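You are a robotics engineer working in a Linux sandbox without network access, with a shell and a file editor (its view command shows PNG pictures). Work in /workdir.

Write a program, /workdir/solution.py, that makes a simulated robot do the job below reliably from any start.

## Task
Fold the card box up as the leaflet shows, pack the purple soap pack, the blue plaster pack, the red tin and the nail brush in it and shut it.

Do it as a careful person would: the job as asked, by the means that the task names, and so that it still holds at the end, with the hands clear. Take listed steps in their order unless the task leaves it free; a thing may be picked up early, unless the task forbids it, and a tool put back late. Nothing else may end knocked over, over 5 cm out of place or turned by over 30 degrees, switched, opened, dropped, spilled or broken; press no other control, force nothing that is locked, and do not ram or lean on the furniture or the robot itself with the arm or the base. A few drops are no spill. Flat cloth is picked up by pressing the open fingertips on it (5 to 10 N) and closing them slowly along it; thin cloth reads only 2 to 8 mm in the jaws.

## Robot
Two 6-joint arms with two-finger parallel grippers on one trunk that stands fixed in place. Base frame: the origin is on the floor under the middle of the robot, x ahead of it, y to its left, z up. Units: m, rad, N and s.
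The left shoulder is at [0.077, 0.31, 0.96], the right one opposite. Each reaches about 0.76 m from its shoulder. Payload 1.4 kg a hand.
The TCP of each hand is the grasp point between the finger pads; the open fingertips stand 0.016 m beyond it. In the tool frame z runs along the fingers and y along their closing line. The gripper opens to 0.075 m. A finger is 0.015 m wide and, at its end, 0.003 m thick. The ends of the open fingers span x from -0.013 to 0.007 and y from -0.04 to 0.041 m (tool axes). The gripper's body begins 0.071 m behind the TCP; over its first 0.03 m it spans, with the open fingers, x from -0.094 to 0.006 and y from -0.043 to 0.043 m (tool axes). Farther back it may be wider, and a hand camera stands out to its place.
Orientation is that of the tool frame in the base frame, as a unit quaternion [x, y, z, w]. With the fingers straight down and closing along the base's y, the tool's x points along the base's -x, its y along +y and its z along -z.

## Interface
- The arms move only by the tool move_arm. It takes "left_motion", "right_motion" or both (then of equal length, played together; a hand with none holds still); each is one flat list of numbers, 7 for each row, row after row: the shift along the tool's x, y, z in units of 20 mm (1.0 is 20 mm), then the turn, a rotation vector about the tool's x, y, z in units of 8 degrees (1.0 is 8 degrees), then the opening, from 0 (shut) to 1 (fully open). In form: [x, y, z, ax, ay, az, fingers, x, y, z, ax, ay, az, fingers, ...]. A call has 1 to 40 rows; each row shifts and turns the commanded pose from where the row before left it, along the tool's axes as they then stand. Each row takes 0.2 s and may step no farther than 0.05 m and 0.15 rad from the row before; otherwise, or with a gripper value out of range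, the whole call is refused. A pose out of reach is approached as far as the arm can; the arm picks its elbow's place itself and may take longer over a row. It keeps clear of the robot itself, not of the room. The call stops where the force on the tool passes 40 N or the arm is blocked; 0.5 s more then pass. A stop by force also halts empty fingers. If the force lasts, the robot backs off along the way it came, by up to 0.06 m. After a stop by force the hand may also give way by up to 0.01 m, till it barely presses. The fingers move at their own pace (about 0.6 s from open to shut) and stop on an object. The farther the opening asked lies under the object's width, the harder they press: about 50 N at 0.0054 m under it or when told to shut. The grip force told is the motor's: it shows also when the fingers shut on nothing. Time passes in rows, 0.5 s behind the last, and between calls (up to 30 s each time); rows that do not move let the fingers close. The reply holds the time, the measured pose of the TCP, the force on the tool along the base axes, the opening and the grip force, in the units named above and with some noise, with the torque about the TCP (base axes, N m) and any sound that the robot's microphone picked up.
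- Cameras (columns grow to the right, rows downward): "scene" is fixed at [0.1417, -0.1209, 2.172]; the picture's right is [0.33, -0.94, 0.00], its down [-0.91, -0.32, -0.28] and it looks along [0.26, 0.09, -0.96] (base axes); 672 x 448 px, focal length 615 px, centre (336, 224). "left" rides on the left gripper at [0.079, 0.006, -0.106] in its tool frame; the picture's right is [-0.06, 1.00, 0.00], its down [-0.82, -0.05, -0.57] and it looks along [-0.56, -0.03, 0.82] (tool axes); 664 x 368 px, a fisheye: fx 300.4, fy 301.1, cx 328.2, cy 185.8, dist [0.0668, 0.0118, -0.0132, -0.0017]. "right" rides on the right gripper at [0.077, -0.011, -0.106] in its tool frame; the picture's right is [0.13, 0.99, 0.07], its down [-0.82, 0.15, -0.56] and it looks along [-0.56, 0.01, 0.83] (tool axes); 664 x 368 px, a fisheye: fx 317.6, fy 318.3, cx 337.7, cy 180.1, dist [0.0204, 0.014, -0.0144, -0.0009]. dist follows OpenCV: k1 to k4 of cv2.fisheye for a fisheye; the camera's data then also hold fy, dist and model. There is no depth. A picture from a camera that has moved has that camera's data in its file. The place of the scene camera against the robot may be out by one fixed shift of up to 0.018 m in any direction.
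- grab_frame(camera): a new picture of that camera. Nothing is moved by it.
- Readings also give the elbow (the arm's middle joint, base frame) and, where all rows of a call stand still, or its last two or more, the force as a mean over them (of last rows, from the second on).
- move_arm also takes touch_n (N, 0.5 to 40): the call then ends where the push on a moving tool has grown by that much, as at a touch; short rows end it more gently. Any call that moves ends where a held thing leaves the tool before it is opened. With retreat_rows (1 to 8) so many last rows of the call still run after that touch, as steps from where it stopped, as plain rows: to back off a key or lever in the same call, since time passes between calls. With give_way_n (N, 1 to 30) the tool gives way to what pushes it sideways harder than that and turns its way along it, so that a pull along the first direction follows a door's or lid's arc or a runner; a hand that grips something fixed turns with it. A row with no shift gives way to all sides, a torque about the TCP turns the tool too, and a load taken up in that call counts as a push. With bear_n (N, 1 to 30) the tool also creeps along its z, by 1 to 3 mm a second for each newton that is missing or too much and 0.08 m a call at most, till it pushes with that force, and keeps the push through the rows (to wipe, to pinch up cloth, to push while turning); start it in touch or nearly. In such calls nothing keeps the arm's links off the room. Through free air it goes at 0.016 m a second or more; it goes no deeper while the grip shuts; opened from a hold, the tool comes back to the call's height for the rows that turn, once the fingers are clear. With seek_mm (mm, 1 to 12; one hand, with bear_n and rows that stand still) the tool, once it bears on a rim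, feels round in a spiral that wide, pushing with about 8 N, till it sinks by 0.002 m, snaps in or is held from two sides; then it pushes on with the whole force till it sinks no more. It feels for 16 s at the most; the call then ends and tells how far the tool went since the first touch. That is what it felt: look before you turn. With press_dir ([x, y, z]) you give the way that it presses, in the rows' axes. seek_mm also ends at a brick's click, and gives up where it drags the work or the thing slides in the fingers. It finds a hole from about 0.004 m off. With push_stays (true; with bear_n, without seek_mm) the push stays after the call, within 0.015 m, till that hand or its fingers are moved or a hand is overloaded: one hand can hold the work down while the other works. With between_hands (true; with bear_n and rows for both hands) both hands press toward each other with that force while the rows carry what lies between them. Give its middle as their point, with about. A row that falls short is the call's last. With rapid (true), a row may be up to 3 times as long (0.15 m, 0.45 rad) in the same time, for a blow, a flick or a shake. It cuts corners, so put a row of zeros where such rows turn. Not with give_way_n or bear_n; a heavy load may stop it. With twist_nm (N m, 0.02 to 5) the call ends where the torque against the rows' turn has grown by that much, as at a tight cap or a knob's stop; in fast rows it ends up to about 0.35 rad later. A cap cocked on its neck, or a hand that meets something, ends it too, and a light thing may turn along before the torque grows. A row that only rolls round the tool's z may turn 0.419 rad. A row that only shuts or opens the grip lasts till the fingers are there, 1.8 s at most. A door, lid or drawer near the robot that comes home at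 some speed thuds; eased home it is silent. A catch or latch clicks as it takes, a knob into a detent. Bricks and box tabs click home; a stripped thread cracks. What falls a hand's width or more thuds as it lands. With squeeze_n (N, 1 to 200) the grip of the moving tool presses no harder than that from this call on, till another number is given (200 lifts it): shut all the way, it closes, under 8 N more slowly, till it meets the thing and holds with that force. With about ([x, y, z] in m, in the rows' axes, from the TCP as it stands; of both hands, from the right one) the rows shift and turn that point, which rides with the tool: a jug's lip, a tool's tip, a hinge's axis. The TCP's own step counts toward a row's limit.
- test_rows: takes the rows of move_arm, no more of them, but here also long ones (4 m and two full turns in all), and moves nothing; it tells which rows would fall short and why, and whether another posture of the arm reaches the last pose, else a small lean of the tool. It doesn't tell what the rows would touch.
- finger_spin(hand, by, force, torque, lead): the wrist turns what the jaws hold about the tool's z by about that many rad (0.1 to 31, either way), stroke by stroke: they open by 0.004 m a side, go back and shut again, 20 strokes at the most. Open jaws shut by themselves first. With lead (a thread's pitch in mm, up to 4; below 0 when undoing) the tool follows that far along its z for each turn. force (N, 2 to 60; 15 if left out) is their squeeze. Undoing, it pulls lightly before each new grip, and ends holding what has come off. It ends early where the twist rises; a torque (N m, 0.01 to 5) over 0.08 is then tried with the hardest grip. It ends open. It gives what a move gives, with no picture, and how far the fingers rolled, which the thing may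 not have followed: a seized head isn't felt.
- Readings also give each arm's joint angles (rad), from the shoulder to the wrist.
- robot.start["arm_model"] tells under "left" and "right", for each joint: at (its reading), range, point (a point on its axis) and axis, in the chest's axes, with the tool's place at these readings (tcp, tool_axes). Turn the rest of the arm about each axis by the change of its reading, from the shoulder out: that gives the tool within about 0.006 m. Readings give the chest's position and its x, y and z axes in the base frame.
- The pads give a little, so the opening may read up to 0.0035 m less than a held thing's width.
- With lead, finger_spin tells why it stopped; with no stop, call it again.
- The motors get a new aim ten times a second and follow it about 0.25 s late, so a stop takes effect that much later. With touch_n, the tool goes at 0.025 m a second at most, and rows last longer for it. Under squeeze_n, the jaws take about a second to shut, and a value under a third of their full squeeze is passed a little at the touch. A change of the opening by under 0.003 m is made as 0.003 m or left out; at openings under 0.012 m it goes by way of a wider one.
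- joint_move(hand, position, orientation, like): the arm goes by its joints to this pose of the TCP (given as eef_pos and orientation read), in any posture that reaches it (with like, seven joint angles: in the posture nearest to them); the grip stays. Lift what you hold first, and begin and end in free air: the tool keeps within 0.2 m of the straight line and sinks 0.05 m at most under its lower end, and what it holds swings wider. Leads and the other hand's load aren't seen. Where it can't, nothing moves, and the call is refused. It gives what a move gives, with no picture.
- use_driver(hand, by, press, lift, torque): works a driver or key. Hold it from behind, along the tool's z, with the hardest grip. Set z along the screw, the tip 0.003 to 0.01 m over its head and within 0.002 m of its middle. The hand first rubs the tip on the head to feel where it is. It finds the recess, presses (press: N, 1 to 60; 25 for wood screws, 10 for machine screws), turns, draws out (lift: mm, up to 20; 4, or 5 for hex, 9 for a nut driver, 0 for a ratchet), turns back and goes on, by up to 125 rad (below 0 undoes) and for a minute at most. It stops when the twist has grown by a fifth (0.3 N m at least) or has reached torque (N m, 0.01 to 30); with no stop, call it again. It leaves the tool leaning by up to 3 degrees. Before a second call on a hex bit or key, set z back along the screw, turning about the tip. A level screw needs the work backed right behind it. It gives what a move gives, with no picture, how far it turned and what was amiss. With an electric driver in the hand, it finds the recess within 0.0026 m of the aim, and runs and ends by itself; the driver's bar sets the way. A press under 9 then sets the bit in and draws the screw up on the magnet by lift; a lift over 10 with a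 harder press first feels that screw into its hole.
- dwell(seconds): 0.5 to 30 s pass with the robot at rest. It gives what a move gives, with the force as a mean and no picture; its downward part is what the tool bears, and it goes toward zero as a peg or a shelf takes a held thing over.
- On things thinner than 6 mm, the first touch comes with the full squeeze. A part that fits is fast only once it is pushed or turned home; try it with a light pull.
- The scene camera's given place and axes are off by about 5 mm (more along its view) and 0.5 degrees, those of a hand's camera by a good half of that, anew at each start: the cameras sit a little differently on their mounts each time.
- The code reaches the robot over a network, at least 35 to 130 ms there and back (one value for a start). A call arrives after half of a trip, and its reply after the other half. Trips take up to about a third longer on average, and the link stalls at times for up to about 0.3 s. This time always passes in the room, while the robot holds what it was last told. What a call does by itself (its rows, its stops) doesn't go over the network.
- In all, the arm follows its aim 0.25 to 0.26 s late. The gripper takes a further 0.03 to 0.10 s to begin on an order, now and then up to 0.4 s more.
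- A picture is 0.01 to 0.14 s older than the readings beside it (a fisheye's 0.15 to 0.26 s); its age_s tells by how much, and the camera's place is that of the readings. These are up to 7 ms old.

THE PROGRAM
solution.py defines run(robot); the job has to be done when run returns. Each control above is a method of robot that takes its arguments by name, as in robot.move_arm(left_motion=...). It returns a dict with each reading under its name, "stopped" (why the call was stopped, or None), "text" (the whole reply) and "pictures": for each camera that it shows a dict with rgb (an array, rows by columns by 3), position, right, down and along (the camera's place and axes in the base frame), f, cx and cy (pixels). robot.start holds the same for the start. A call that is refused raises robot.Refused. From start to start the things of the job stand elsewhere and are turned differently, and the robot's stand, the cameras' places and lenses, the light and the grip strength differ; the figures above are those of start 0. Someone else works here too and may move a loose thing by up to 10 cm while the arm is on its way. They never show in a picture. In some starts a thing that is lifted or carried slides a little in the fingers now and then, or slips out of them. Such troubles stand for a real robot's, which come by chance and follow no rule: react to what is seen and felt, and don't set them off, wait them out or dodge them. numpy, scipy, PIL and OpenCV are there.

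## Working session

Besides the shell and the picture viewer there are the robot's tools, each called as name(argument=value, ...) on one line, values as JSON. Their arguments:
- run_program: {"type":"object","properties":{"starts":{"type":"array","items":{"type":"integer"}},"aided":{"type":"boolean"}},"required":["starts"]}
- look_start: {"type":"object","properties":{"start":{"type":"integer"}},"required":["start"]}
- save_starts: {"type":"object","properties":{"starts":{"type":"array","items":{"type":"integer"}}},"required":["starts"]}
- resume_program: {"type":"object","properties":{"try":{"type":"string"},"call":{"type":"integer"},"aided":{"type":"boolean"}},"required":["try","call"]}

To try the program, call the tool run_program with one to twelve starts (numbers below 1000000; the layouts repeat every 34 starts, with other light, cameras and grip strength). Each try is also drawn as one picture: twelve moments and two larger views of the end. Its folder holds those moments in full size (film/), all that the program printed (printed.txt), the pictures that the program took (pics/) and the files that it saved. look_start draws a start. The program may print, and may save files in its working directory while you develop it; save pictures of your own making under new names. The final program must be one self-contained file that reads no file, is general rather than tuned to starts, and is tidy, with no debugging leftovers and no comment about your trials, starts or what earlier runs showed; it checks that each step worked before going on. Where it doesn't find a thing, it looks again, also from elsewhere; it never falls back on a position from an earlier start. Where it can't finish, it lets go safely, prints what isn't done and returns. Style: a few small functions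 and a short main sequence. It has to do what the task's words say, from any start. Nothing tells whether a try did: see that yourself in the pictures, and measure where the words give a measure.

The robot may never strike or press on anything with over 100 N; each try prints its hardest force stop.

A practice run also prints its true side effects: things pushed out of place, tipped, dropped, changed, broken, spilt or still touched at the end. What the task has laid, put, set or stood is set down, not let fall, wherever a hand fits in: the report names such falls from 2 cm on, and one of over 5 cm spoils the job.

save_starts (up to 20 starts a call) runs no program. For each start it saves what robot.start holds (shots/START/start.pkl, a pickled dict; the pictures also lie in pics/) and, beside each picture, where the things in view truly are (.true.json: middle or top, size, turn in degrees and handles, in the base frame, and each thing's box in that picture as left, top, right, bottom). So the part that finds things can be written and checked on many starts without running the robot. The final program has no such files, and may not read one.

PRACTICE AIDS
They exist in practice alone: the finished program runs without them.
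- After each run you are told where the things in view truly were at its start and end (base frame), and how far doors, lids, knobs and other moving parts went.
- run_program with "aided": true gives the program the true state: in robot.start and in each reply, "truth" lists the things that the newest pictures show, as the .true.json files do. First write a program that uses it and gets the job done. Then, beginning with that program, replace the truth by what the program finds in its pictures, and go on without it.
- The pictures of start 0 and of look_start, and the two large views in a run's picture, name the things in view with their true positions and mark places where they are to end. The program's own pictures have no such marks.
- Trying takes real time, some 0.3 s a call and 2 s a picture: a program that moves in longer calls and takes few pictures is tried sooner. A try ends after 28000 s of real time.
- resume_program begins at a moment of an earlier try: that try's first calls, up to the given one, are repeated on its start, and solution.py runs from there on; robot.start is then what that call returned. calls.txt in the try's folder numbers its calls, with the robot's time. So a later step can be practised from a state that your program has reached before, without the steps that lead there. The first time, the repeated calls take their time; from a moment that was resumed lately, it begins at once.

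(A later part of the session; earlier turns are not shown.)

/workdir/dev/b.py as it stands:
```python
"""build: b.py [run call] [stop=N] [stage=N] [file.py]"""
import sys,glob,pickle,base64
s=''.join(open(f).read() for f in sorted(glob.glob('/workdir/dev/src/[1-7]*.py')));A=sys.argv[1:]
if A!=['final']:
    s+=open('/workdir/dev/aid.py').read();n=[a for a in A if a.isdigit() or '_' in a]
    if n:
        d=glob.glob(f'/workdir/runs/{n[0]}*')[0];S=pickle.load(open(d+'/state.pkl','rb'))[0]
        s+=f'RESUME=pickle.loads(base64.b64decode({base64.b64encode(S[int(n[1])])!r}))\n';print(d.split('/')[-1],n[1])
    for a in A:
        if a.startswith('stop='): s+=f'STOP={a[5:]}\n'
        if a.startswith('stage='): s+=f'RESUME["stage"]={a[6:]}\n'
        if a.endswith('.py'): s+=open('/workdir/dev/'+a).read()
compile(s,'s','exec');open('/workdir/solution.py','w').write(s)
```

View /workdir/v/m.png

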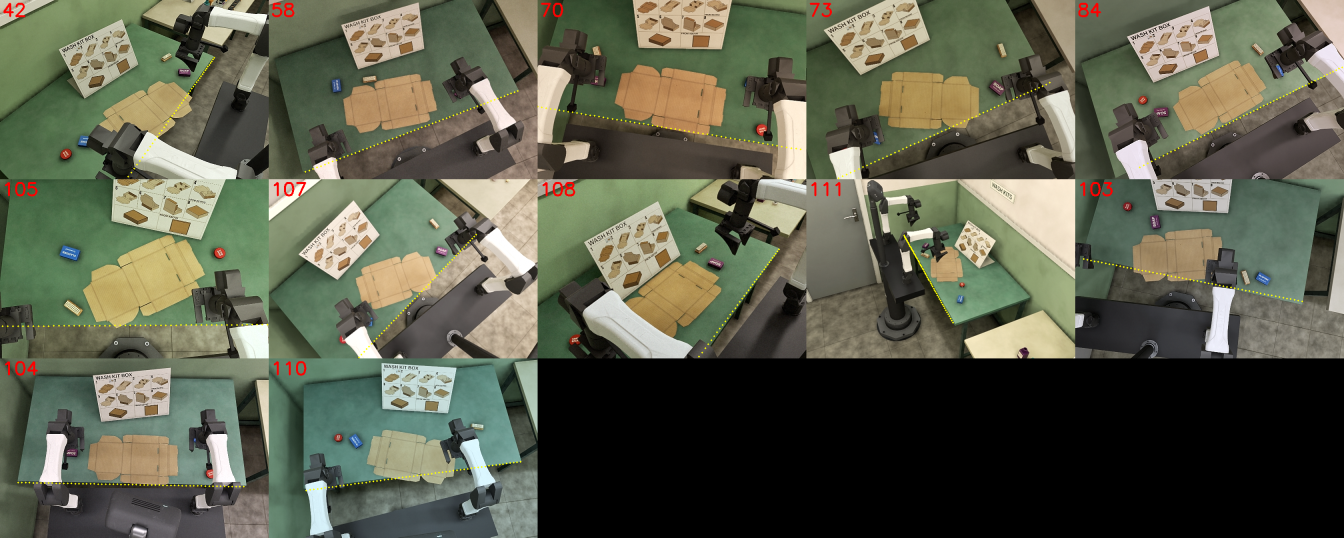

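```bash
cd /workdir/dev; ./py b.py
```

```text
(no output)
```

run_program(starts=[102,103,104,109,110,126], aided=true)

```text
start 102: the program ran to its end; ended at 496 s after 279 calls; force stops 0; side effects: none; picture: runs/090_start102/film.png
truly, at the start (base frame, m): card box middle [0.513, -0.048, 0.739], turned 149.0 degrees; purple soap pack middle [0.472, 0.4, 0.749], turned -174.0 degrees; card box inside top [0.512, -0.05, 0.74], turned 149.0 degrees; blue plaster pack middle [0.566, -0.459, 0.747], turned 21.0 degrees; red tin middle [0.585, -0.35, 0.748], turned 84.0 degrees; nail brush middle [0.613, 0.372, 0.749], turned 67.0 degrees; card box right side middle [0.408, 0.015, 0.739], turned to 0.0 degrees (shut 90.0, open 0.0); card box right front ear middle [0.463, 0.107, 0.739], turned to -0.0 degrees (shut 90.0, open 0.0); card box right back ear middle [0.354, -0.077, 0.739], turned to 0.0 degrees (shut 90.0, open 0.0); card box lid flap middle [0.356, -0.311, 0.739], turned to 0.0 degrees (shut 90.0, open 0.0); card box front wall middle [0.568, 0.044, 0.739], turned to -0.0 degrees (shut 90.0, open 0.0); card box wall top middle [0.583, 0.069, 0.739], turned to -0.0 degrees (shut 90.0, open 0.0); card box inner wall middle [0.597, 0.093, 0.739], turned to -0.0 degrees (shut 90.0, open 0.0); card box right lid wing middle [0.308, -0.173, 0.739], turned to 0.0 degrees (shut 90.0, open 0.0); card box back wall middle [0.458, -0.14, 0.739], turned to -0.0 degrees (shut 90.0, open 0.0); card box lid middle [0.406, -0.228, 0.739], turned to -0.0 degrees (shut 90.0, open 0.0)
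truly, at the end (base frame, m): card box middle [0.358, 0.076, 0.739], turned -165.0 degrees; purple soap pack middle [0.472, 0.4, 0.749], turned -174.0 degrees; card box inside top [0.359, 0.075, 0.74], turned -165.0 degrees; blue plaster pack middle [0.566, -0.459, 0.747], turned 21.0 degrees; red tin middle [0.585, -0.35, 0.748], turned 84.0 degrees; nail brush middle [0.613, 0.372, 0.749], turned 67.0 degrees; card box inner wall middle [0.316, 0.235, 0.739], turned to 0.0 degrees (shut 90.0, open 0.0); card box wall top middle [0.323, 0.208, 0.739], turned to -0.0 degrees (shut 90.0, open 0.0); card box left front ear middle [0.445, 0.211, 0.751], turned to 0.2 degrees (shut 90.0, open 0.0); card box front wall middle [0.331, 0.18, 0.739], turned to 0.0 degrees (shut 90.0, open 0.0); card box lid flap middle [0.438, -0.22, 0.739], turned to -0.0 degrees (shut 90.0, open 0.0); card box right lid wing middle [0.305, -0.158, 0.739], turned to -0.0 degrees (shut 90.0, open 0.0); card box right front ear middle [0.213, 0.149, 0.739], turned to -0.0 degrees (shut 90.0, open 0.0)
truly, parts that move: card box right side turns from 90 (shut) to 0 (open) degrees: 0 at the start, 0 to 0 on the way, -0 at the end; card box right front ear turns from 90 (shut) to 0 (open) degrees: -0 at the start, -0 to -0 on the way, -0 at the end; card box right back ear turns from 90 (shut) to 0 (open) degrees: 0 at the start, 0 to 0 on the way, 0 at the end; card box lid flap turns from 90 (shut) to 0 (open) degrees: 0 at the start, 0 to 0 on the way, -0 at the end; card box front wall turns from 90 (shut) to 0 (open) degrees: -0 at the start, -0 to 0.1 on the way, 0 at the end; card box wall top turns from 90 (shut) to 0 (open) degrees: -0 at the start, -0 to -0 on the way, -0 at the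 end; card box inner wall turns from 90 (shut) to 0 (open) degrees: -0 at the start, -0 to -0 on the way, 0 at the end; card box right lid wing turns from 90 (shut) to 0 (open) degrees: 0 at the start, 0 to 0 on the way, -0 at the end

start 103: the program ran to its end; ended at 1967 s after 854 calls; force stops 0; side effects: none; picture: runs/090_start103/film.png
truly, at the start (base frame, m): card box middle [0.466, -0.126, 0.743], turned 11.0 degrees; purple soap pack middle [0.633, 0.099, 0.752], turned 18.0 degrees; card box inside top [0.466, -0.124, 0.744], turned 11.0 degrees; blue plaster pack middle [0.376, -0.557, 0.751], turned -114.0 degrees; red tin middle [0.706, 0.274, 0.751], turned -13.0 degrees; nail brush middle [0.372, -0.458, 0.752], turned -156.0 degrees; card box left front ear middle [0.368, -0.255, 0.743], turned to -0.0 degrees (shut 90.0, open 0.0); card box inner wall middle [0.499, -0.287, 0.743], turned to -0.0 degrees (shut 90.0, open 0.0); card box wall top middle [0.493, -0.259, 0.743], turned to -0.0 degrees (shut 90.0, open 0.0); card box left side middle [0.347, -0.15, 0.743], turned to 0.0 degrees (shut 90.0, open 0.0); card box front wall middle [0.487, -0.231, 0.743], turned to -0.0 degrees (shut 90.0, open 0.0); card box lid flap middle [0.406, 0.175, 0.743], turned to 0.0 degrees (shut 90.0, open 0.0); card box left back ear middle [0.326, -0.045, 0.743], turned to 0.0 degrees (shut 90.0, open 0.0); card box right front ear middle [0.607, -0.207, 0.743], turned to -0.0 degrees (shut 90.0, open 0.0); card box back wall middle [0.445, -0.021, 0.743], turned to -0.0 degrees (shut 90.0, open 0.0); card box right side middle [0.586, -0.102, 0.743], turned to 0.0 degrees (shut 90.0, open 0.0)
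truly, at the end (base frame, m): card box middle [0.421, -0.075, 0.743], turned -7.0 degrees; card box inside top [0.422, -0.073, 0.744], turned -7.0 degrees; card box wall top middle [0.412, -0.153, 0.794], turned to 82.3 degrees (shut 90.0, open 0.0); card box front wall middle [0.411, -0.156, 0.768], turned to 89.5 degrees (shut 90.0, open 0.0); card box inner wall middle [0.412, -0.149, 0.769], turned to 96.9 degrees (shut 90.0, open 0.0); card box lid flap middle [0.413, -0.145, 0.766], turned to 85.1 degrees (shut 90.0, open 0.0)
truly, parts that move: card box left front ear turns from 90 (shut) to 0 (open) degrees: -0 at the start, -25.1 to 150.5 on the way, 89.6 at the end; card box inner wall turns from 90 (shut) to 0 (open) degrees: -0 at the start, -0.1 to 109.6 on the way, 96.9 at the end; card box wall top turns from 90 (shut) to 0 (open) degrees: -0 at the start, -0.2 to 93.7 on the way, 82.3 at the end; card box left side turns from 90 (shut) to 0 (open) degrees: 0 at the start, 0 to 145.2 on the way, 91 at the end; card box front wall turns from 90 (shut) to 0 (open) degrees: -0 at the start, -0 to 90 on the way, 89.5 at the end; card box lid flap turns from 90 (shut) to 0 (open) degrees: 0 at the start, 0 to 110.2 on the way, 85.1 at the end; card box left back ear turns from 90 (shut) to 0 (open) degrees: 0 at the start, -25 to 151.7 on the way, 89.5 at the end; card box right front ear turns from 90 (shut) to 0 (open) degrees: -0 at the start, -6.2 to 146.8 on the way, 89.6 at the end

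start 104: the program ran to its end; ended at 1808 s after 734 calls; force stops 0; side effects: none; picture: runs/090_start104/film.png
truly, at the start (base frame, m): card box middle [0.353, -0.051, 0.744], turned -2.0 degrees; purple soap pack middle [0.386, 0.379, 0.753], turned 88.0 degrees; card box inside top [0.353, -0.049, 0.745], turned -2.0 degrees; blue plaster pack middle [0.477, -0.371, 0.752], turned -101.0 degrees; red tin middle [0.262, -0.422, 0.752], turned -72.0 degrees; nail brush middle [0.521, 0.413, 0.753], turned -154.0 degrees; card box front wall middle [0.348, -0.158, 0.744], turned to -0.0 degrees (shut 90.0, open 0.0); card box wall top middle [0.347, -0.187, 0.744], turned to -0.0 degrees (shut 90.0, open 0.0); card box inner wall middle [0.345, -0.215, 0.744], turned to -0.0 degrees (shut 90.0, open 0.0); card box right front ear middle [0.47, -0.164, 0.744], turned to -0.0 degrees (shut 90.0, open 0.0); card box lid middle [0.362, 0.158, 0.744], turned to 0.0 degrees (shut 90.0, open 0.0); card box left lid wing middle [0.25, 0.166, 0.744], turned to 0.0 degrees (shut 90.0, open 0.0); card box left front ear middle [0.226, -0.153, 0.744], turned to -0.0 degrees (shut 90.0, open 0.0); card box back wall middle [0.357, 0.056, 0.744], turned to -0.0 degrees (shut 90.0, open 0.0); card box left back ear middle [0.235, 0.061, 0.744], turned to 0.0 degrees (shut 90.0, open 0.0); card box right side middle [0.475, -0.056, 0.744], turned to 0.0 degrees (shut 90.0, open 0.0)
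truly, at the end (base frame, m): card box wall top middle [0.455, -0.141, 0.795], turned to 80.5 degrees (shut 90.0, open 0.0); card box front wall middle [0.455, -0.144, 0.769], turned to 89.5 degrees (shut 90.0, open 0.0); card box inner wall middle [0.454, -0.137, 0.771], turned to 98.6 degrees (shut 90.0, open 0.0)
truly, parts that move: card box front wall turns from 90 (shut) to 0 (open) degrees: -0 at the start, -0.1 to 90 on the way, 89.5 at the end; card box wall top turns from 90 (shut) to 0 (open) degrees: -0 at the start, -0 to 98.7 on the way, 80.5 at the end; card box inner wall turns from 90 (shut) to 0 (open) degrees: -0 at the start, -0 to 109.9 on the way, 98.6 at the end; card box right front ear turns from 90 (shut) to 0 (open) degrees: -0 at the start, -25.7 to 145.6 on the way, 89.6 at the end; card box lid turns from 90 (shut) to 0 (open) degrees: 0 at the start, -1.8 to 94.7 on the way, 94.7 at the end; card box left lid wing turns from 90 (shut) to 0 (open) degrees: 0 at the start, 0 to 158 on the way, 94.6 at the end; card box left front ear turns from 90 (shut) to 0 (open) degrees: -0 at the start, -24.8 to 143.3 on the way, 89.6 at the end; card box back wall turns from 90 (shut) to 0 (open) degrees: -0 at the start, -1.7 to 90.5 on the way, 87.7 at the end

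start 109: the program ran to its end; ended at 847 s after 308 calls; force stops 0; side effects: none; picture: runs/090_start109/film.png
truly, at the start (base frame, m): card box middle [0.488, -0.238, 0.747], turned 12.0 degrees; purple soap pack middle [0.506, 0.19, 0.756], turned 163.0 degrees; card box inside top [0.487, -0.237, 0.748], turned 12.0 degrees; blue plaster pack middle [0.428, -0.565, 0.756], turned 23.0 degrees; red tin middle [0.623, 0.239, 0.755], turned -121.0 degrees; nail brush middle [0.425, -0.491, 0.757], turned 32.0 degrees; card box left front ear middle [0.39, -0.369, 0.747], turned to -0.0 degrees (shut 90.0, open 0.0); card box lid flap middle [0.425, 0.062, 0.747], turned to 0.0 degrees (shut 90.0, open 0.0); card box inner wall middle [0.521, -0.399, 0.747], turned to -0.0 degrees (shut 90.0, open 0.0); card box left side middle [0.368, -0.264, 0.747], turned to 0.0 degrees (shut 90.0, open 0.0); card box wall top middle [0.516, -0.372, 0.747], turned to -0.0 degrees (shut 90.0, open 0.0); card box front wall middle [0.51, -0.343, 0.747], turned to -0.0 degrees (shut 90.0, open 0.0)
truly, at the end (base frame, m): card box middle [0.453, -0.104, 0.747], turned 9.0 degrees; purple soap pack middle [0.405, 0.445, 0.756], turned 180.0 degrees; card box inside top [0.453, -0.103, 0.749], turned 9.0 degrees; blue plaster pack middle [0.428, -0.565, 0.756], turned 23.0 degrees; red tin middle [0.623, 0.239, 0.755], turned -121.0 degrees; nail brush middle [0.302, -0.514, 0.757], turned -179.0 degrees; card box left front ear middle [0.35, -0.229, 0.754], turned to 0.1 degrees (shut 90.0, open 0.0); card box inner wall middle [0.478, -0.267, 0.747], turned to -0.0 degrees (shut 90.0, open 0.0); card box lid flap middle [0.407, 0.199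, 0.747], turned to 0.0 degrees (shut 90.0, open 0.0); card box wall top middle [0.474, -0.239, 0.747], turned to -0.0 degrees (shut 90.0, open 0.0); card box front wall middle [0.469, -0.211, 0.747], turned to 0.2 degrees (shut 90.0, open 0.0); card box left side middle [0.333, -0.123, 0.754], turned to 15.0 degrees (shut 90.0, open 0.0)
truly, parts that move: card box left front ear turns from 90 (shut) to 0 (open) degrees: -0 at the start, -0 to 0.1 on the way, 0.1 at the end; card box lid flap turns from 90 (shut) to 0 (open) degrees: 0 at the start, 0 to 0 on the way, 0 at the end; card box inner wall turns from 90 (shut) to 0 (open) degrees: -0 at the start, -0 to -0 on the way, -0 at the end; card box left side turns from 90 (shut) to 0 (open) degrees: 0 at the start, 0 to 21.5 on the way, 15 at the end; card box wall top turns from 90 (shut) to 0 (open) degrees: -0 at the start, -0 to -0 on the way, -0 at the end; card box front wall turns from 90 (shut) to 0 (open) degrees: -0 at the start, -0 to 0.7 on the way, 0.2 at the end; card box left lid wing turns from 90 (shut) to 0 (open) degrees: 0 at the start, 0 to 0 on the way, 0 at the end; card box lid turns from 90 (shut) to 0 (open) degrees: 0 at the start, -0.1 to 0 on the way, 0 at the end

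start 110: the program ran to its end; ended at 2455 s after 976 calls; force stops 0; side effects: none; picture: runs/090_start110/film.png
truly, at the start (base frame, m): card box middle [0.483, -0.062, 0.748], turned 156.0 degrees; purple soap pack middle [0.389, -0.491, 0.758], turned -155.0 degrees; card box inside top [0.482, -0.064, 0.75], turned 156.0 degrees; blue plaster pack middle [0.631, 0.183, 0.757], turned 22.0 degrees; red tin middle [0.676, 0.282, 0.757], turned 160.0 degrees; nail brush middle [0.544, -0.57, 0.759], turned -111.0 degrees; card box right lid wing middle [0.294, -0.211, 0.748], turned to 0.0 degrees (shut 90.0, open 0.0); card box lid middle [0.398, -0.253, 0.748], turned to -0.0 degrees (shut 90.0, open 0.0); card box lid flap middle [0.358, -0.342, 0.748], turned to 0.0 degrees (shut 90.0, open 0.0); card box right back ear middle [0.328, -0.11, 0.748], turned to 0.0 degrees (shut 90.0, open 0.0); card box back wall middle [0.439, -0.16, 0.748], turned to -0.0 degrees (shut 90.0, open 0.0); card box left lid wing middle [0.498, -0.302, 0.748], turned to 0.0 degrees (shut 90.0, open 0.0); card box right side middle [0.371, -0.013, 0.748], turned to -0.0 degrees (shut 90.0, open 0.0); card box left back ear middle [0.551, -0.209, 0.748], turned to 0.0 degrees (shut 90.0, open 0.0); card box left side middle [0.594, -0.112, 0.748], turned to -0.0 degrees (shut 90.0, open 0.0); card box right front ear middle [0.415, 0.086, 0.748], turned to -0.0 degrees (shut 90.0, open 0.0)
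truly, at the end (base frame, m): card box inside top [0.424, 0.051, 0.75], turned 161.0 degrees; card box wall top middle [0.45, 0.126, 0.8], turned to 80.9 degrees (shut 90.0, open 0.0); card box front wall middle [0.451, 0.129, 0.774], turned to 89.5 degrees (shut 90.0, open 0.0); card box inner wall middle [0.449, 0.123, 0.775], turned to 98.2 degrees (shut 90.0, open 0.0)
truly, parts that move: card box right lid wing turns from 90 (shut) to 0 (open) degrees: 0 at the start, 0 to 158.5 on the way, 95 at the end; card box lid turns from 90 (shut) to 0 (open) degrees: -0 at the start, -2 to 94.7 on the way, 94.7 at the end; card box lid flap turns from 90 (shut) to 0 (open) degrees: 0 at the start, 0 to 107.5 on the way, 85.1 at the end; card box right back ear turns from 90 (shut) to 0 (open) degrees: 0 at the start, -22.1 to 151.1 on the way, 89.9 at the end; card box back wall turns from 90 (shut) to 0 (open) degrees: -0 at the start, -1.8 to 90.5 on the way, 87.7 at the end; card box left lid wing turns from 90 (shut) to 0 (open) degrees: 0 at the start, 0 to 172 on the way, 103.4 at the end; card box right side turns from 90 (shut) to 0 (open) degrees: -0 at the start, -0 to 144.1 on the way, 91.4 at the end; card box left back ear turns from 90 (shut) to 0 (open) degrees: 0 at the start, -4.9 to 156.4 on the way, 92.2 at the end

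start 126: the program ran to its end; ended at 797 s after 290 calls; force stops 0; side effects: none; picture: runs/090_start126/film.png
truly, at the start (base frame, m): card box middle [0.476, -0.07, 0.739], turned -14.0 degrees; purple soap pack middle [0.378, -0.401, 0.749], turned -57.0 degrees; card box inside top [0.477, -0.068, 0.741], turned -14.0 degrees; blue plaster pack middle [0.72, 0.234, 0.747], turned 165.0 degrees; red tin middle [0.374, -0.516, 0.747], turned -87.0 degrees; nail brush middle [0.675, 0.044, 0.749], turned 73.0 degrees; card box left lid wing middle [0.421, 0.164, 0.739], turned to 0.0 degrees (shut 90.0, open 0.0); card box lid flap middle [0.552, 0.227, 0.739], turned to 0.0 degrees (shut 90.0, open 0.0); card box inner wall middle [0.435, -0.229, 0.739], turned to -0.0 degrees (shut 90.0, open 0.0); card box left back ear middle [0.384, 0.064, 0.739], turned to 0.0 degrees (shut 90.0, open 0.0); card box lid middle [0.528, 0.133, 0.739], turned to 0.0 degrees (shut 90.0, open 0.0)
truly, at the end (base frame, m): card box middle [0.443, -0.068, 0.739], turned 9.0 degrees; purple soap pack middle [0.378, -0.401, 0.749], turned -57.0 degrees; card box inside top [0.443, -0.067, 0.741], turned 9.0 degrees; blue plaster pack middle [0.72, 0.234, 0.747], turned 165.0 degrees; red tin middle [0.374, -0.516, 0.747], turned -87.0 degrees; nail brush middle [0.529, -0.465, 0.749], turned 7.0 degrees; card box lid flap middle [0.394, 0.235, 0.739], turned to 0.0 degrees (shut 90.0, open 0.0); card box left front ear middle [0.341, -0.194, 0.746], turned to 0.4 degrees (shut 90.0, open 0.0); card box inner wall middle [0.469, -0.231, 0.739], turned to -0.0 degrees (shut 90.0, open 0.0); card box wall top middle [0.465, -0.203, 0.739],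 turned to -0.0 degrees (shut 90.0, open 0.0); card box front wall middle [0.46, -0.174, 0.739], turned to 0.2 degrees (shut 90.0, open 0.0); card box left lid wing middle [0.299, 0.124, 0.74], turned to 1.4 degrees (shut 90.0, open 0.0)
truly, parts that move: card box left lid wing turns from 90 (shut) to 0 (open) degrees: 0 at the start, 0 to 1.4 on the way, 1.4 at the end; card box lid flap turns from 90 (shut) to 0 (open) degrees: 0 at the start, 0 to 0 on the way, 0 at the end; card box inner wall turns from 90 (shut) to 0 (open) degrees: -0 at the start, -0 to -0 on the way, -0 at the end; card box left back ear turns from 90 (shut) to 0 (open) degrees: 0 at the start, 0 to 0.2 on the way, 0.2 at the end; card box lid turns from 90 (shut) to 0 (open) degrees: 0 at the start, 0 to 0 on the way, -0 at the end; card box back wall turns from 90 (shut) to 0 (open) degrees: -0 at the start, -0.9 to 1.2 on the way, -0 at the end; card box left side turns from 90 (shut) to 0 (open) degrees: 0 at the start, 0 to 23.2 on the way, 15.7 at the end; card box left front ear turns from 90 (shut) to 0 (open) degrees: -0 at the start, -0 to 0.5 on the way, 0.4 at the end
```

```bash
cd /workdir/dev; ./py sum.py
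```

```text
== 090_start109
 1#94asa !the fingers lost the card's edge! AGAIN(crack s+=24)#195 2#225 3#242s AGAIN(tip_over s-=15)#284 !no place on the table suits! AGAIN(tip_over s-=15)#288 AGAIN(tip_over s-=15)#292 AGAIN(tip_over s-=15)#296 AGAIN(tip_over s-=15)#300 AGAIN(tip_over s-=15)#304 AGAIN(tip_over s-=15)#308 !could not fold ('side', -1)!
END t846 #308 box=453,-104/9 s+=82 e+-=-1 s-=15
== 090_start110
 1#100s !the fingers lost the card's edge! AGAIN(crack s-=22)#170 2#197 3#214ass !out of the right hand's reach! AGAIN(tip_over )#256 <#263 right hand : row 4 (row 4: would meet the robot's body; short by 0.029 m)> 4#286 6#317 7#341s 8#378s 9#416 12#439 13#457 14#473 15#524 16#542 17#565s 18#602 19#625s 20#663 <#678 right hand : row 16 (row 16: would meet the other arm; short by 0.017 m)> <#679 right hand : row 1 (row 1: would meet the other arm; short by 0.017 m)> <#680 right hand : row 1 (row 1: would meet the other arm; short by 0.018 m)> <#681 right hand : row 1 (row 1: would meet the other arm; short by 0.017 m)> <#682 right hand : row 1 (row 1: would meet the other arm; short by 0.017 m)> <#683 right hand : row 1 (row 1: would meet the other arm; short by 0.016 m)> <#684 right hand : row 1 (row 1: would meet the other arm; short by 0.017 m)> <#685 right hand : row 1 (row 1: would meet the other arm; short by 0.016 m)> <#686 right hand : row 1 (row 1: would meet the other arm; short by 0.016 m)> AGAIN(flatten w-=76)#697 21#724as 22#765 23#779 !the tin is not in the hand! AGAIN(pack )#795 24#823 25#837 26#877 AGAIN(press_lid )#891 AGAIN(press_lid )#905 AGAIN(press_lid )#919 AGAIN(press_lid )#933 AGAIN(press_lid )#947 AGAIN(press_lid )#961 AGAIN(press_lid )#975 !could not press the lid down!
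END t2454 #975 box=424,52/161 fr=90 ri=81 in=98 ba=88 li=95 fl=85 s+=91 w+=95 e++=90 e+-=90 s-=90 w-=103 e-+=92 e--=90
== 090_start104
 1#93 2#136 3#153sa [#209 -2,-1/0.1 w-=41(0) 1s] 4#209 5#239 6#269s 7#306 8#329 9#352s 12#390 13#408 14#424 15#475 16#493s 17#530 18#553 19#576 20#603 21#627 22#653 23#667 24#680 25#694
END t1808 #734 box=443,-63/9 fr=90 ri=80 in=99 ba=88 li=95 fl=85 s+=89 w+=103 e++=90 e+-=90 s-=91 w-=95 e-+=90 e--=90
== 090_start102
 1#93s !the fingers lost the card's edge! AGAIN(crack )#157s AGAIN(crack s-=25)#216 2#242 !the jaws missed the card! AGAIN(bend s-=23)#255s !no hand gets there! AGAIN(bend s-=23)#259s AGAIN(bend s-=23)#263s AGAIN(bend s-=23)#267s AGAIN(bend s-=23)#271s AGAIN(bend s-=23)#275s AGAIN(bend s-=23)#279 !could not fold ('side', -1)!
END t495 #279 box=358,76/-165 s-=23
== 090_start103
 1#94s 2#167 3#184ss 4#240 6#271s 7#308s 8#346 9#369sa 12#419 13#437 14#453 15#507 16#525s 17#562s 18#599 19#622 20#648s 21#692a !no hand can carry the tin! AGAIN(pack )#719 22#732 23#746 !the tin isn't where it was! AGAIN(pack )#759a 24#800 25#815
END t1966 #854 box=421,-75/-7 fr=90 ri=82 in=97 ba=88 li=95 fl=85 s+=89 w+=102 e++=90 e+-=90 s-=91 w-=103 e-+=90 e--=90
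== 090_start126
 1#92ass 2#207 3#224s AGAIN(tip_over s-=16)#266 !no place on the table suits! AGAIN(tip_over s-=16)#270 AGAIN(tip_over s-=16)#274 AGAIN(tip_over s-=16)#278 AGAIN(tip_over s-=16)#282 AGAIN(tip_over s-=16)#286 AGAIN(tip_over s-=16)#290 !could not fold ('side', -1)!
END t796 #290 box=443,-68/9 s+=83 e++=1 s-=16 w-=1
```

```bash
cd /workdir/dev; wc -l src/*; ls /workdir; ls /workdir/tries 2>/dev/null | tail -8; cat st.sh; cat sum.py
```

```text
  141 src/10_kin.py
   85 src/20_card.py
  184 src/30_arm.py
  205 src/40_sight.py
   84 src/45_items.py
   53 src/47_table.py
  225 src/60_bench.py
  106 src/65_survey.py
  141 src/70_handle.py
  254 src/72_fold.py
  133 src/75_pack.py
   78 src/78_shut.py
   73 src/79_main.py
 1762 total
dev
pics
runs
shots
solution.py
start0
v
#!/bin/bash
# st.sh RUN STAGE [from-try [to-try]]: the log of one stage
tr -s ' ' < $(ls -d /workdir/runs/$1* | head -1)/printed.txt | awk -v s="$2" -v a=${3:-1} -v b=${4:-${3:-1}} '/^STAGE|^END/{on=($2==s); if(on)n++} on&&n>=a&&n<=b' | grep -v -E "${X:-^$}" | cut -c1-${W:-140}
"""short summary of the runs with this prefix"""
import sys,glob,re,os
R=sorted(glob.glob('/workdir/runs/*'));P=sys.argv[1] if len(sys.argv)>1 else os.path.basename(R[-1])[:3]
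for d in glob.glob(f'/workdir/runs/{P}*'):
    print('==',os.path.basename(d));o='';seen=set();last=None;bad=None;prev=None
    for l in open(d+'/printed.txt'):
        l=' '.join(l.split()) if l[:1]!=' ' else ' '+' '.join(l.split());w=l.split()
        if l.startswith('STAGE'):
            no=next(x for x in w if x[0]=='#');v=next((x for x in w[4:] if x.startswith(w[3]+'=')),'')
            o+=f' {w[1]}{no}' if w[1]!=last else f' AGAIN({w[2]} {v}){no}';last=w[1]
        elif 'SLIDE' in l: o+='s'
        elif 'ASIDE' in l: o+='a'
        elif 'BAD' in l:
            k=tuple(re.findall(r'(\S+)=\S+\(',l[l.index('BAD'):]))
            if k!=bad: o+=f' [{w[1]} {l[l.index("BAD")+8:][:60]}]'
            bad=k
        elif '>>' in l:
            if 'left the tool' not in l and 'click' not in l: o+=' <'+re.sub(r'out of reach, approached as far as the arm can|the arm |; the commanded.*| and [\d.]+ rad','',l[4:])[:90]+'>'
        elif re.match('END|CRASH',l): o+='\n'+l[:330]
        elif re.match('[a-zT]',l):
            if l!=prev: o+=' !'+l.split(': ',1)[-1][:60]+'!'
            prev=l
    print(o)
```

```bash
cd /workdir/dev; cat src/72_fold.py src/79_main.py
```

```text
# ---------------------------------------------------------------- folding

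PIN = 3  # how far from the crease the inner finger pins a panel


def on_face(radius, angle):
    return radius * cos(angle) - HALF * sin(angle), radius * sin(angle) + HALF * cos(angle)


def crack(bench, name):
    """Pin a panel by its crease with one finger, clamp its edge with the other and rock it, so that it stays up a little more."""

    def way(along, flip, tilt):
        pose = astride(name, along, 0, flip)
        return [pose(DEPTH[name] + 14, -HALF, -48, -8), pose(3, 6, 42, tilt), pose(0, 70, 50, 0)]

    plan = bench.choose(product((-40, 0, 40), (1, -1), (46, 54, 62)), way, [{name: 0}] * 2, lambda along, flip, tilt: abs(along) / 80 - tilt / 2,
                        on=carry(CREASE[name], 70 * X))
    arm, (along, flip, most), rest = plan.arm, plan.option, bench.angles[name]
    pose, span = astride(name, along, 0, flip), (DEPTH[name] - PIN) * cos(rest)

    def at(tilt, jaw, force):
        lever = -flip * span * (0.5 if tilt > -1 else 0.25)
        return step(bench.place @ pose(*on_face(PIN, rest + tilt + 3), span, tilt), jaw, -force * Z, lever)

    bench.begin(plan, 50)
    meet_edge(bench, arm, name, pose, flip, DEPTH[name] * cos(rest + 8) / cos(8), span + 2 + rest / 2, -8)
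    arm.move(at(-3, span + 2, 24 - rest / 3), pace=2)
    arm.grip(0, 13)
    for tilt in np.linspace(2, most, 7):
        arm.move(at(tilt, 0, 24 - tilt / 7), pace=2)
        if arm.width < span - 14:
            raise Trouble("the fingers lost the card's edge")
    bench.robot.dwell(seconds=15)
    bench.angles[name] = springs_to(rest + most + 3) + 5
    arm.move(at(bench.angles[name] - rest, 0, 21), pace=4)
    arm.release(50, span + 12)
    bench.end(plan, name)


def bend(bench, name):
    """Take a wall by its faces and bend it over in the jaws."""
    foot = CREASE[name][:3, 3]
    grasp = Grasp(bench, [name], 20, (-40, 0, 40), lambda most: [{name: angle} for angle in np.linspace(86, most, 4)], (140, 128, 116), on=foot)
    grasp.lead(grasp.states, 3, foot)
    bench.robot.dwell(seconds=10)
    grasp.lead(grasp.states[::-1], 1, foot)
    bench.angles[name] = springs_to(grasp.most)
    grasp.drop(name)


def tipped(name, angle):
    """The blank rolled up about this crease, with the crease's panel flat on the table."""
    return {name: angle, "tipped": rolled(name, angle)}


def tip_over(bench, name):
    """Take the blank by a side and roll it up over a panel that stays flat on the table. The other side has to be pinned for that."""
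    walls, at = [side for side in SIDES if side != name], carry(CREASE[name], 45 * X if name in SIDES else 58 * X)
    spots = carry(CREASE[name], [(22, along, HALF) for along in (0, 30, -30, 55, -55)]).tolist() if name in SIDES else ()

    def course(most):
        return [tipped(name, angle) | {side: wall for side in walls if spots} for angle, wall in np.linspace((0, 112), (most, 55), 6)]

    grasp = Grasp(bench, walls, 34, (-45, -20, 0, 20, 45), course, (105, 95, 85) if spots else (90, 80), on=at, spots=spots)
    grasp.lead(grasp.states[1:], 1 if spots else 3, at)
    bench.robot.dwell(seconds=20)
    bent = [name, ("wing", name[1])] if spots else [name]
    bench.angles |= dict.fromkeys(bent, springs_to(grasp.most) + 4)
    grasp.lead(grasp.states[:2:-1], 1)
    if spots:
        grasp.unpin(grasp.states[3])
    grasp.lead(grasp.states[2::-1], 1)
    grasp.drop(*bent, *walls)


def ray(angle):
    return np.array([cos(angle), 0, sin(angle)])


def spots_near(point, ys=(-160, -110, -40, 0, 40, 110, 170, 210, 250)):
    return sorted(product((-50, 0, 50), ys), key=lambda spot: length(spot - point[:2]))


def flatten(bench, name, most):
    """Plough a standing wall over and press it down, so that it springs back to upright."""
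    depth, rest, crease = DEPTH[name], bench.angles[name], CREASE[name]
    course = np.linspace(rest, most, 9)

    def stroke(along, heading, steepest, slant):
        """Poses and forces in the crease's frame; the side of the fingers that meets the wall overhangs by slope."""
        flank = atan(max(0.95 * cos(heading), 0) + 0.2 * abs(sin(heading)), 1)
        for angle in course:
            slope = min(steepest, angle - 25)
            tip = depth * ray(angle) - 17 * ray(max(angle, 90 + slope)) + 5 * ray(angle - 90) + along * Y
            aslant = max(0, 105 + slope - angle)
            force = ray(angle + 90 + aslant) * strain(name, angle, rest) / ((depth - 17 * (aslant < 10)) * cos(min(aslant, 70)))
            yield shift(*tip) @ turn(Y, flank - slope) @ turn(X, slant) @ turn(Z, 180 + heading) @ DOWN, force

    def way(*option):
        tips = [crease @ tip for tip, _ in stroke(*option)][::2]
        return tips + [shift(*(12 + 0.3 * max(75 - rest, 0)) * crease[:3, 0] + up * Z) @ tips[0] for up in (0, 45)]

    states = [{"tilt": name in WINGS, name: angle} for angle in course[::2]]
    options = product((0, 15 * name[1]) if name in WINGS else (-25, 25), range(-120, 121, 20), (25, 40), (-25, 0, 25))
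    spots = spots_near(carry(crease, -110 * X), (170, 210, 240) if name in WINGS else (-40, 0, 40, 110, -110))
    plan = bench.choose(options, way, states, lambda _, heading, slope, slant: abs(heading) / 30 - slope / 15 + abs(slant) / 12,
                        on=carry(crease, -5 * X), spots=spots)
    bench.begin(plan, 0, partial(bench.press, force=1.5 * crease[:3, 0] - FIRM * Z))
    arm, at = plan.arm, bench.place @ crease
    path = [step(at @ tip, 0, at[:3, :3] @ force) for tip, force in stroke(*plan.option)]
    arm.move(step(bench.place @ plan.way[-2], 0))
    arm.move(*path, pace=7)
    if most > 120:
        arm.insist(at[:3, :3] @ ray(most + 76))
    bench.robot.dwell(seconds=25)
    back = [tip for (tip, _, _), angle in zip(path, course) if angle > 65][::-1]
    arm.move(*(step(tip, 0) for tip in back), step(shift(*10 * at[:3, 0] + 50 * Z) @ back[-1], 0), pace=12)
    bench.angles[name] = max(82, springs_to(most) + 5)
    bench.angles |= {ear: -12 for ear in EARS if PARENT[ear] == name and most > 140}
    bench.end(plan, name)


BLADE = np.array([(x, y * t, -h) for h, t, xs in ((0, 2, (6, -5)), (20, 5.5, (6, -24))) for x in xs for y in (1, -1)])


def fold_ear(bench, name, most):
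    """Sweep an ear round with the shut fingers, while the other hand holds its wall."""
    _, s, end = name
    rest, wall = bench.angles[name], PARENT[name]
    course = np.linspace(rest, most, 9)
    ears = [bench.frames({name: angle, wall: 86})[name] for angle in course]

    def stroke(heading, follow, toward, lean):
        for angle, ear in zip(course, ears):
            normal = ear[:3, 2]
            style = turn((-sin(toward), cos(toward), 0), lean) @ turn(Z, 90 * end + heading + follow * s * end * (angle - 90)) @ DOWN
            blade = carry(style, BLADE)
            tip = carry(ear, (40, -s * end * 38, -HALF)) - blade.mean(0) - normal * ((blade - blade.mean(0)) @ normal).max()
            yield shift(*tip) @ style, normal * (angle - max(rest, springs_to(angle))) / 45

    def way(*option):
        tips = [tip for tip, _ in stroke(*option)][::2]
        return tips + [shift(*-14 * ears[0][:3, 2] * (1, 1, 0) + up * Z) @ tips[0] for up in (0, 45)]

    leans = [(0, 0), *product(range(0, 360, 45), (15, 30))]
    options = [(heading, follow, *lean) for heading, follow, lean in product(range(-90, 91, 30), (0, 0.6), leans)]
    grips = [[clasp(30, -s * end * along, slant, flip) for slant in sorted(range(-60, 61, 10), key=abs) for flip in (1, -1) if slant * flip < 50]
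             for along in (25, 40, 55)]
    holds = [[bench.frames({wall: 86})[wall] @ grip for grip in row if clears_ears(grip)] for row in grips]
    plan = bench.choose(options, way, [{name: angle} for angle in course[::2]],
                        lambda heading, follow, _, lean: abs(heading) / 15 - 3 * follow + lean / 8,
                        [bench.lid_arm() if end > 0 else bench.lid_arm().other], spots=holds)
    bench.begin(plan, 0, bench.clamp)
    path = [step(bench.place @ tip, 0, bench.place[:3, :3] @ force) for tip, force in stroke(*plan.option)]
    plan.arm.move(step(bench.place @ plan.way[-2], 0))
    plan.arm.move(*path, pace=7)
    bench.robot.dwell(seconds=20)
    plan.arm.move(*(step(tip, 0) for tip, _, _ in path[:4:-1]), step(shift(z=50) @ path[4][0], 0), pace=12)
    bench.angles[name] = springs_to(most) + 5
    bench.end(plan, name, wall)


ROLL = ("front", "rim", "inner")


def curl(bench, name):
    """Twist the inner wall, which stands out into the air, with the front wall nearly on the table."""
    rest, foot = bench.angles["front"], CREASE["front"][:3, 3]

    def course(most):
        stages = (rest, 0), (25, 45), (15, 85), (15, most), (20, springs_to(most)), (rest - 10, springs_to(most) + 5)
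        return [{"front": low, name: angle} for low, angle in stages]

    grasp = Grasp(bench, ["inner"], 52, (-25, 0, 25), course, (108, 100), on=foot)
    grasp.lead(grasp.states[1:4], 1, foot)
    bench.robot.dwell(seconds=10)
    grasp.lead(grasp.states[4:])
    bench.angles |= grasp.states[-1]
    grasp.drop("front", name)


def roll_front(bench, name):
    """One finger raises the front wall and rolls it over the ears, then the jaws pinch the two layers together."""
    crease, (front, rim, inner) = CREASE["front"], (bench.angles[part] for part in ROLL)
    stages = [(front, rim, inner, -55, 0, 0), (70, rim, inner, -55, 0.7, 0.5), (86, rim, inner, -45, 0.8, 1.5), (82, 62, 45, -35, -0.5, 2.5),
              (80, 68, 57, None, -1, 4), (81, 72, 70, None, -1, 3), (84, 72, 83, None, 0, 0)]

    def stroke(slant, flip):
        pose = astride("front", 0, slant, flip)
        for *angles, tilt, inward, down in stages:
            face = inverse(crease) @ bench.frames(dict(zip(ROLL, angles)))["inner"]
            tip, width = carry(face, (33, 0, -HALF)), 55
            if tilt is None:
                span = 22 * ray(angles[0]) + HALF * X - tip
                width, tilt = length(span), min(atan(span[2], span[0]), angles[0] - 90)
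            yield pose(tip[0], tip[2], width, tilt), width, crease[:3, :3] @ (-inward, 0, -down)

    def way(*option):
        tips = [point[0] for point in stroke(*option)]
        return tips + [shift(*crease[:3, :3] @ (out, 0, up)) @ tips[0] for out, up in ((35, 0), (55, 50))]

    plan = bench.choose(product((-20, 0, 20), (1, -1)), way, [dict(zip(ROLL, stage)) for stage in stages], lambda slant, flip: abs(slant) / 5,
                        on=[(x, -82, 0) for x in (-60, 60)], spots=[(0, y) for y in (30, 45, 60)])
    bench.begin(plan, 50, partial(bench.press, force=-2 * Y - FIRM * Z))
    arm, inward = plan.arm, bench.place[:3, 1]
    arm.move(step(bench.place @ plan.way[-2], 50))
    for k, (tip, width, force) in enumerate(stroke(*plan.option)):
        arm.move(step(bench.place @ tip, width * (width > 12), bench.place[:3, :3] @ force, -plan.option[1] * width / 2), pace=5, squeeze_n=30)
        if arm.width < 1:
            raise Trouble("the fingers slid off the wall")
        if k > 2:
            arm.insist(inward, 3, 2)
            arm.insist(-inward, 3, 2)
    bench.angles |= LOCKED
    arm.move(step(arm.pose, 24, 2 * inward))
    arm.move(step(bench.place @ astride("front", 0, *plan.option)(-21, 7, 24, 0), 24, 2 * inward - 4 * Z), pace=5)
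    arm.insist(-Z)
    arm.move(step(arm.pose, 24))
    clicks = bench.clicks()
    arm.move(step(bench.place @ astride("front", 0, *plan.option)(-8, 4, 10, 0), 0, -3 * Z), pace=3, squeeze_n=30)
    seat_tabs(bench, arm, clicks)
    arm.release(75, JAW)
    bench.end(plan, name, *SIDES, *EARS[2:])


def seat_tabs(bench, holder, clicks):
    """The other hand lays the flat of a finger on the rolled wall and presses, while this one holds its foot, till the tabs click into the bottom."""
    arm = holder.other
    styles = sorted(product((-40, -20, 0, 20, 40), (45, 55, 65), (-30, 0, 30), (1, -1)), key=lambda s: abs(s[0]) / 2 + abs(s[1] - 57) + abs(s[2]) / 3)
    hands = np.array([turn(Z, 90 + toward) @ turn(Y, lean) @ turn(X, slant) @ shift(-4, 0, -12) @ turn(Z, 90 * flip) @ DOWN
                      for toward, lean, slant, flip in styles])
    arm.lift()
    pin = bench.find_pin(arm, [shift(x, -76, 55) @ hands for x in (-50, 50, -62, 62, -74, 74)], [{}], bench.place, holder.balls(holder.joints))[1]
    bench.press(arm, pin, -4 * Z)
    for force, jaw in ((9, 13), (13, 13), (13, 0), (17, 13), (17, 0), (21, 13), (21, 16)):
        if bench.clicks() == clicks and (arm.pose - arm.target)[2, 3] > -15:
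            arm.move(step(arm.target, 2, -force * Z, at=carry(arm.target, -12 * Z)))
            holder.grip(jaw, 30)
    bench.latched = bench.clicks() > clicks
    arm.lift(50)


def twist(bench, name, most):
    """Crease a panel of the raised lid by turning it in the jaws, while the other hand pins the bottom."""
    states = [{name: angle} for angle in (*np.linspace(50, most, 4), springs_to(most) + 5)]
    stand_level(bench)
    grasp = Grasp(bench, [name], 22, (0, 25 * name[1]) if name in WINGS else (-30, 0, 30), lambda _: states,
                  arms=[bench.lid_arm()], spots=[(0, 0), (0, -20), (0, -40)])
    grasp.lead(states)
    bench.angles |= states[-1]
    grasp.drop(name)


# ---------------------------------------------------------------- the job


def until(bench, done, task, stroke, *args):
    """Do a stroke till it is seen to have worked; after trouble, take the hands away and look at everything again."""
    for _ in range(7):
        if done():
            return
        try:
            lost = [item for item in bench.items if item.place is None]
            if lost:
                find_items(bench, lost)
            clear_table(bench, [bench.place])
            stroke(bench, *args)
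        except (Trouble, bench.robot.Refused) as trouble:
            print(f"{task}: {trouble}")
            bench.withdraw()
            bench.look(bench.arms[0], *(name for name in HINGE if bench.angles[name] or name in args))
    if not done():
        raise Trouble(f"could not {task}")


def fold(bench, stroke, name, least, *args):
    until(bench, lambda: bench.angles[name] >= least, f"fold {name}", stroke, name, *args)


def fold_tray(bench):
    near, far = sorted(SIDES, key=lambda name: (bench.place @ CREASE[name])[0, 3])
    fold(bench, crack, far, 27)
    fold(bench, bend, far, 66)
    fold(bench, tip_over, near, 38)
    for side in (near, far):
        fold(bench, flatten, side, 79, 148)
    for ear in EARS:
        fold(bench, fold_ear, ear, 76 + 6 * ear[2], 140 + 5 * ear[2])
    for side in (near, far):
        fold(bench, flatten, side, 74, 102)
    fold(bench, tip_over, "front", 33)
    fold(bench, curl, "rim", 40)
    until(bench, lambda: bench.latched, "lock the front wall", roll_front, "inner")


def fold_lid(bench):
    fold(bench, tip_over, "back", 30)
    for wing in WINGS:
        fold(bench, twist, wing, 42, 120)
    fold(bench, twist, "flap", 48, 122)
    for wing in WINGS:
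        fold(bench, flatten, wing, 84, 160)


def shut(bench):
    swing_lid(bench)
    tuck_flap(bench)


def run(robot):
    bench, left = Bench(robot), "folded, packed or shut"
    try:
        survey(bench)
        fold_tray(bench)
        fold_lid(bench)
        left = "packed or shut"
        for item in bench.items:
            until(bench, lambda: item.packed, f"pack the {item.name}", pack, item)
        left = "shut"
        until(bench, lambda: bench.angles["back"] + bench.angles["lid"] > 160, "tuck the lid in", shut)
        until(bench, lambda: bench.angles["back"] + bench.angles["lid"] > 177, "press the lid down", press_lid)
    except (Trouble, robot.Refused) as trouble:
        bench.withdraw()
        print(f"The box is not {left}: {trouble}")
```

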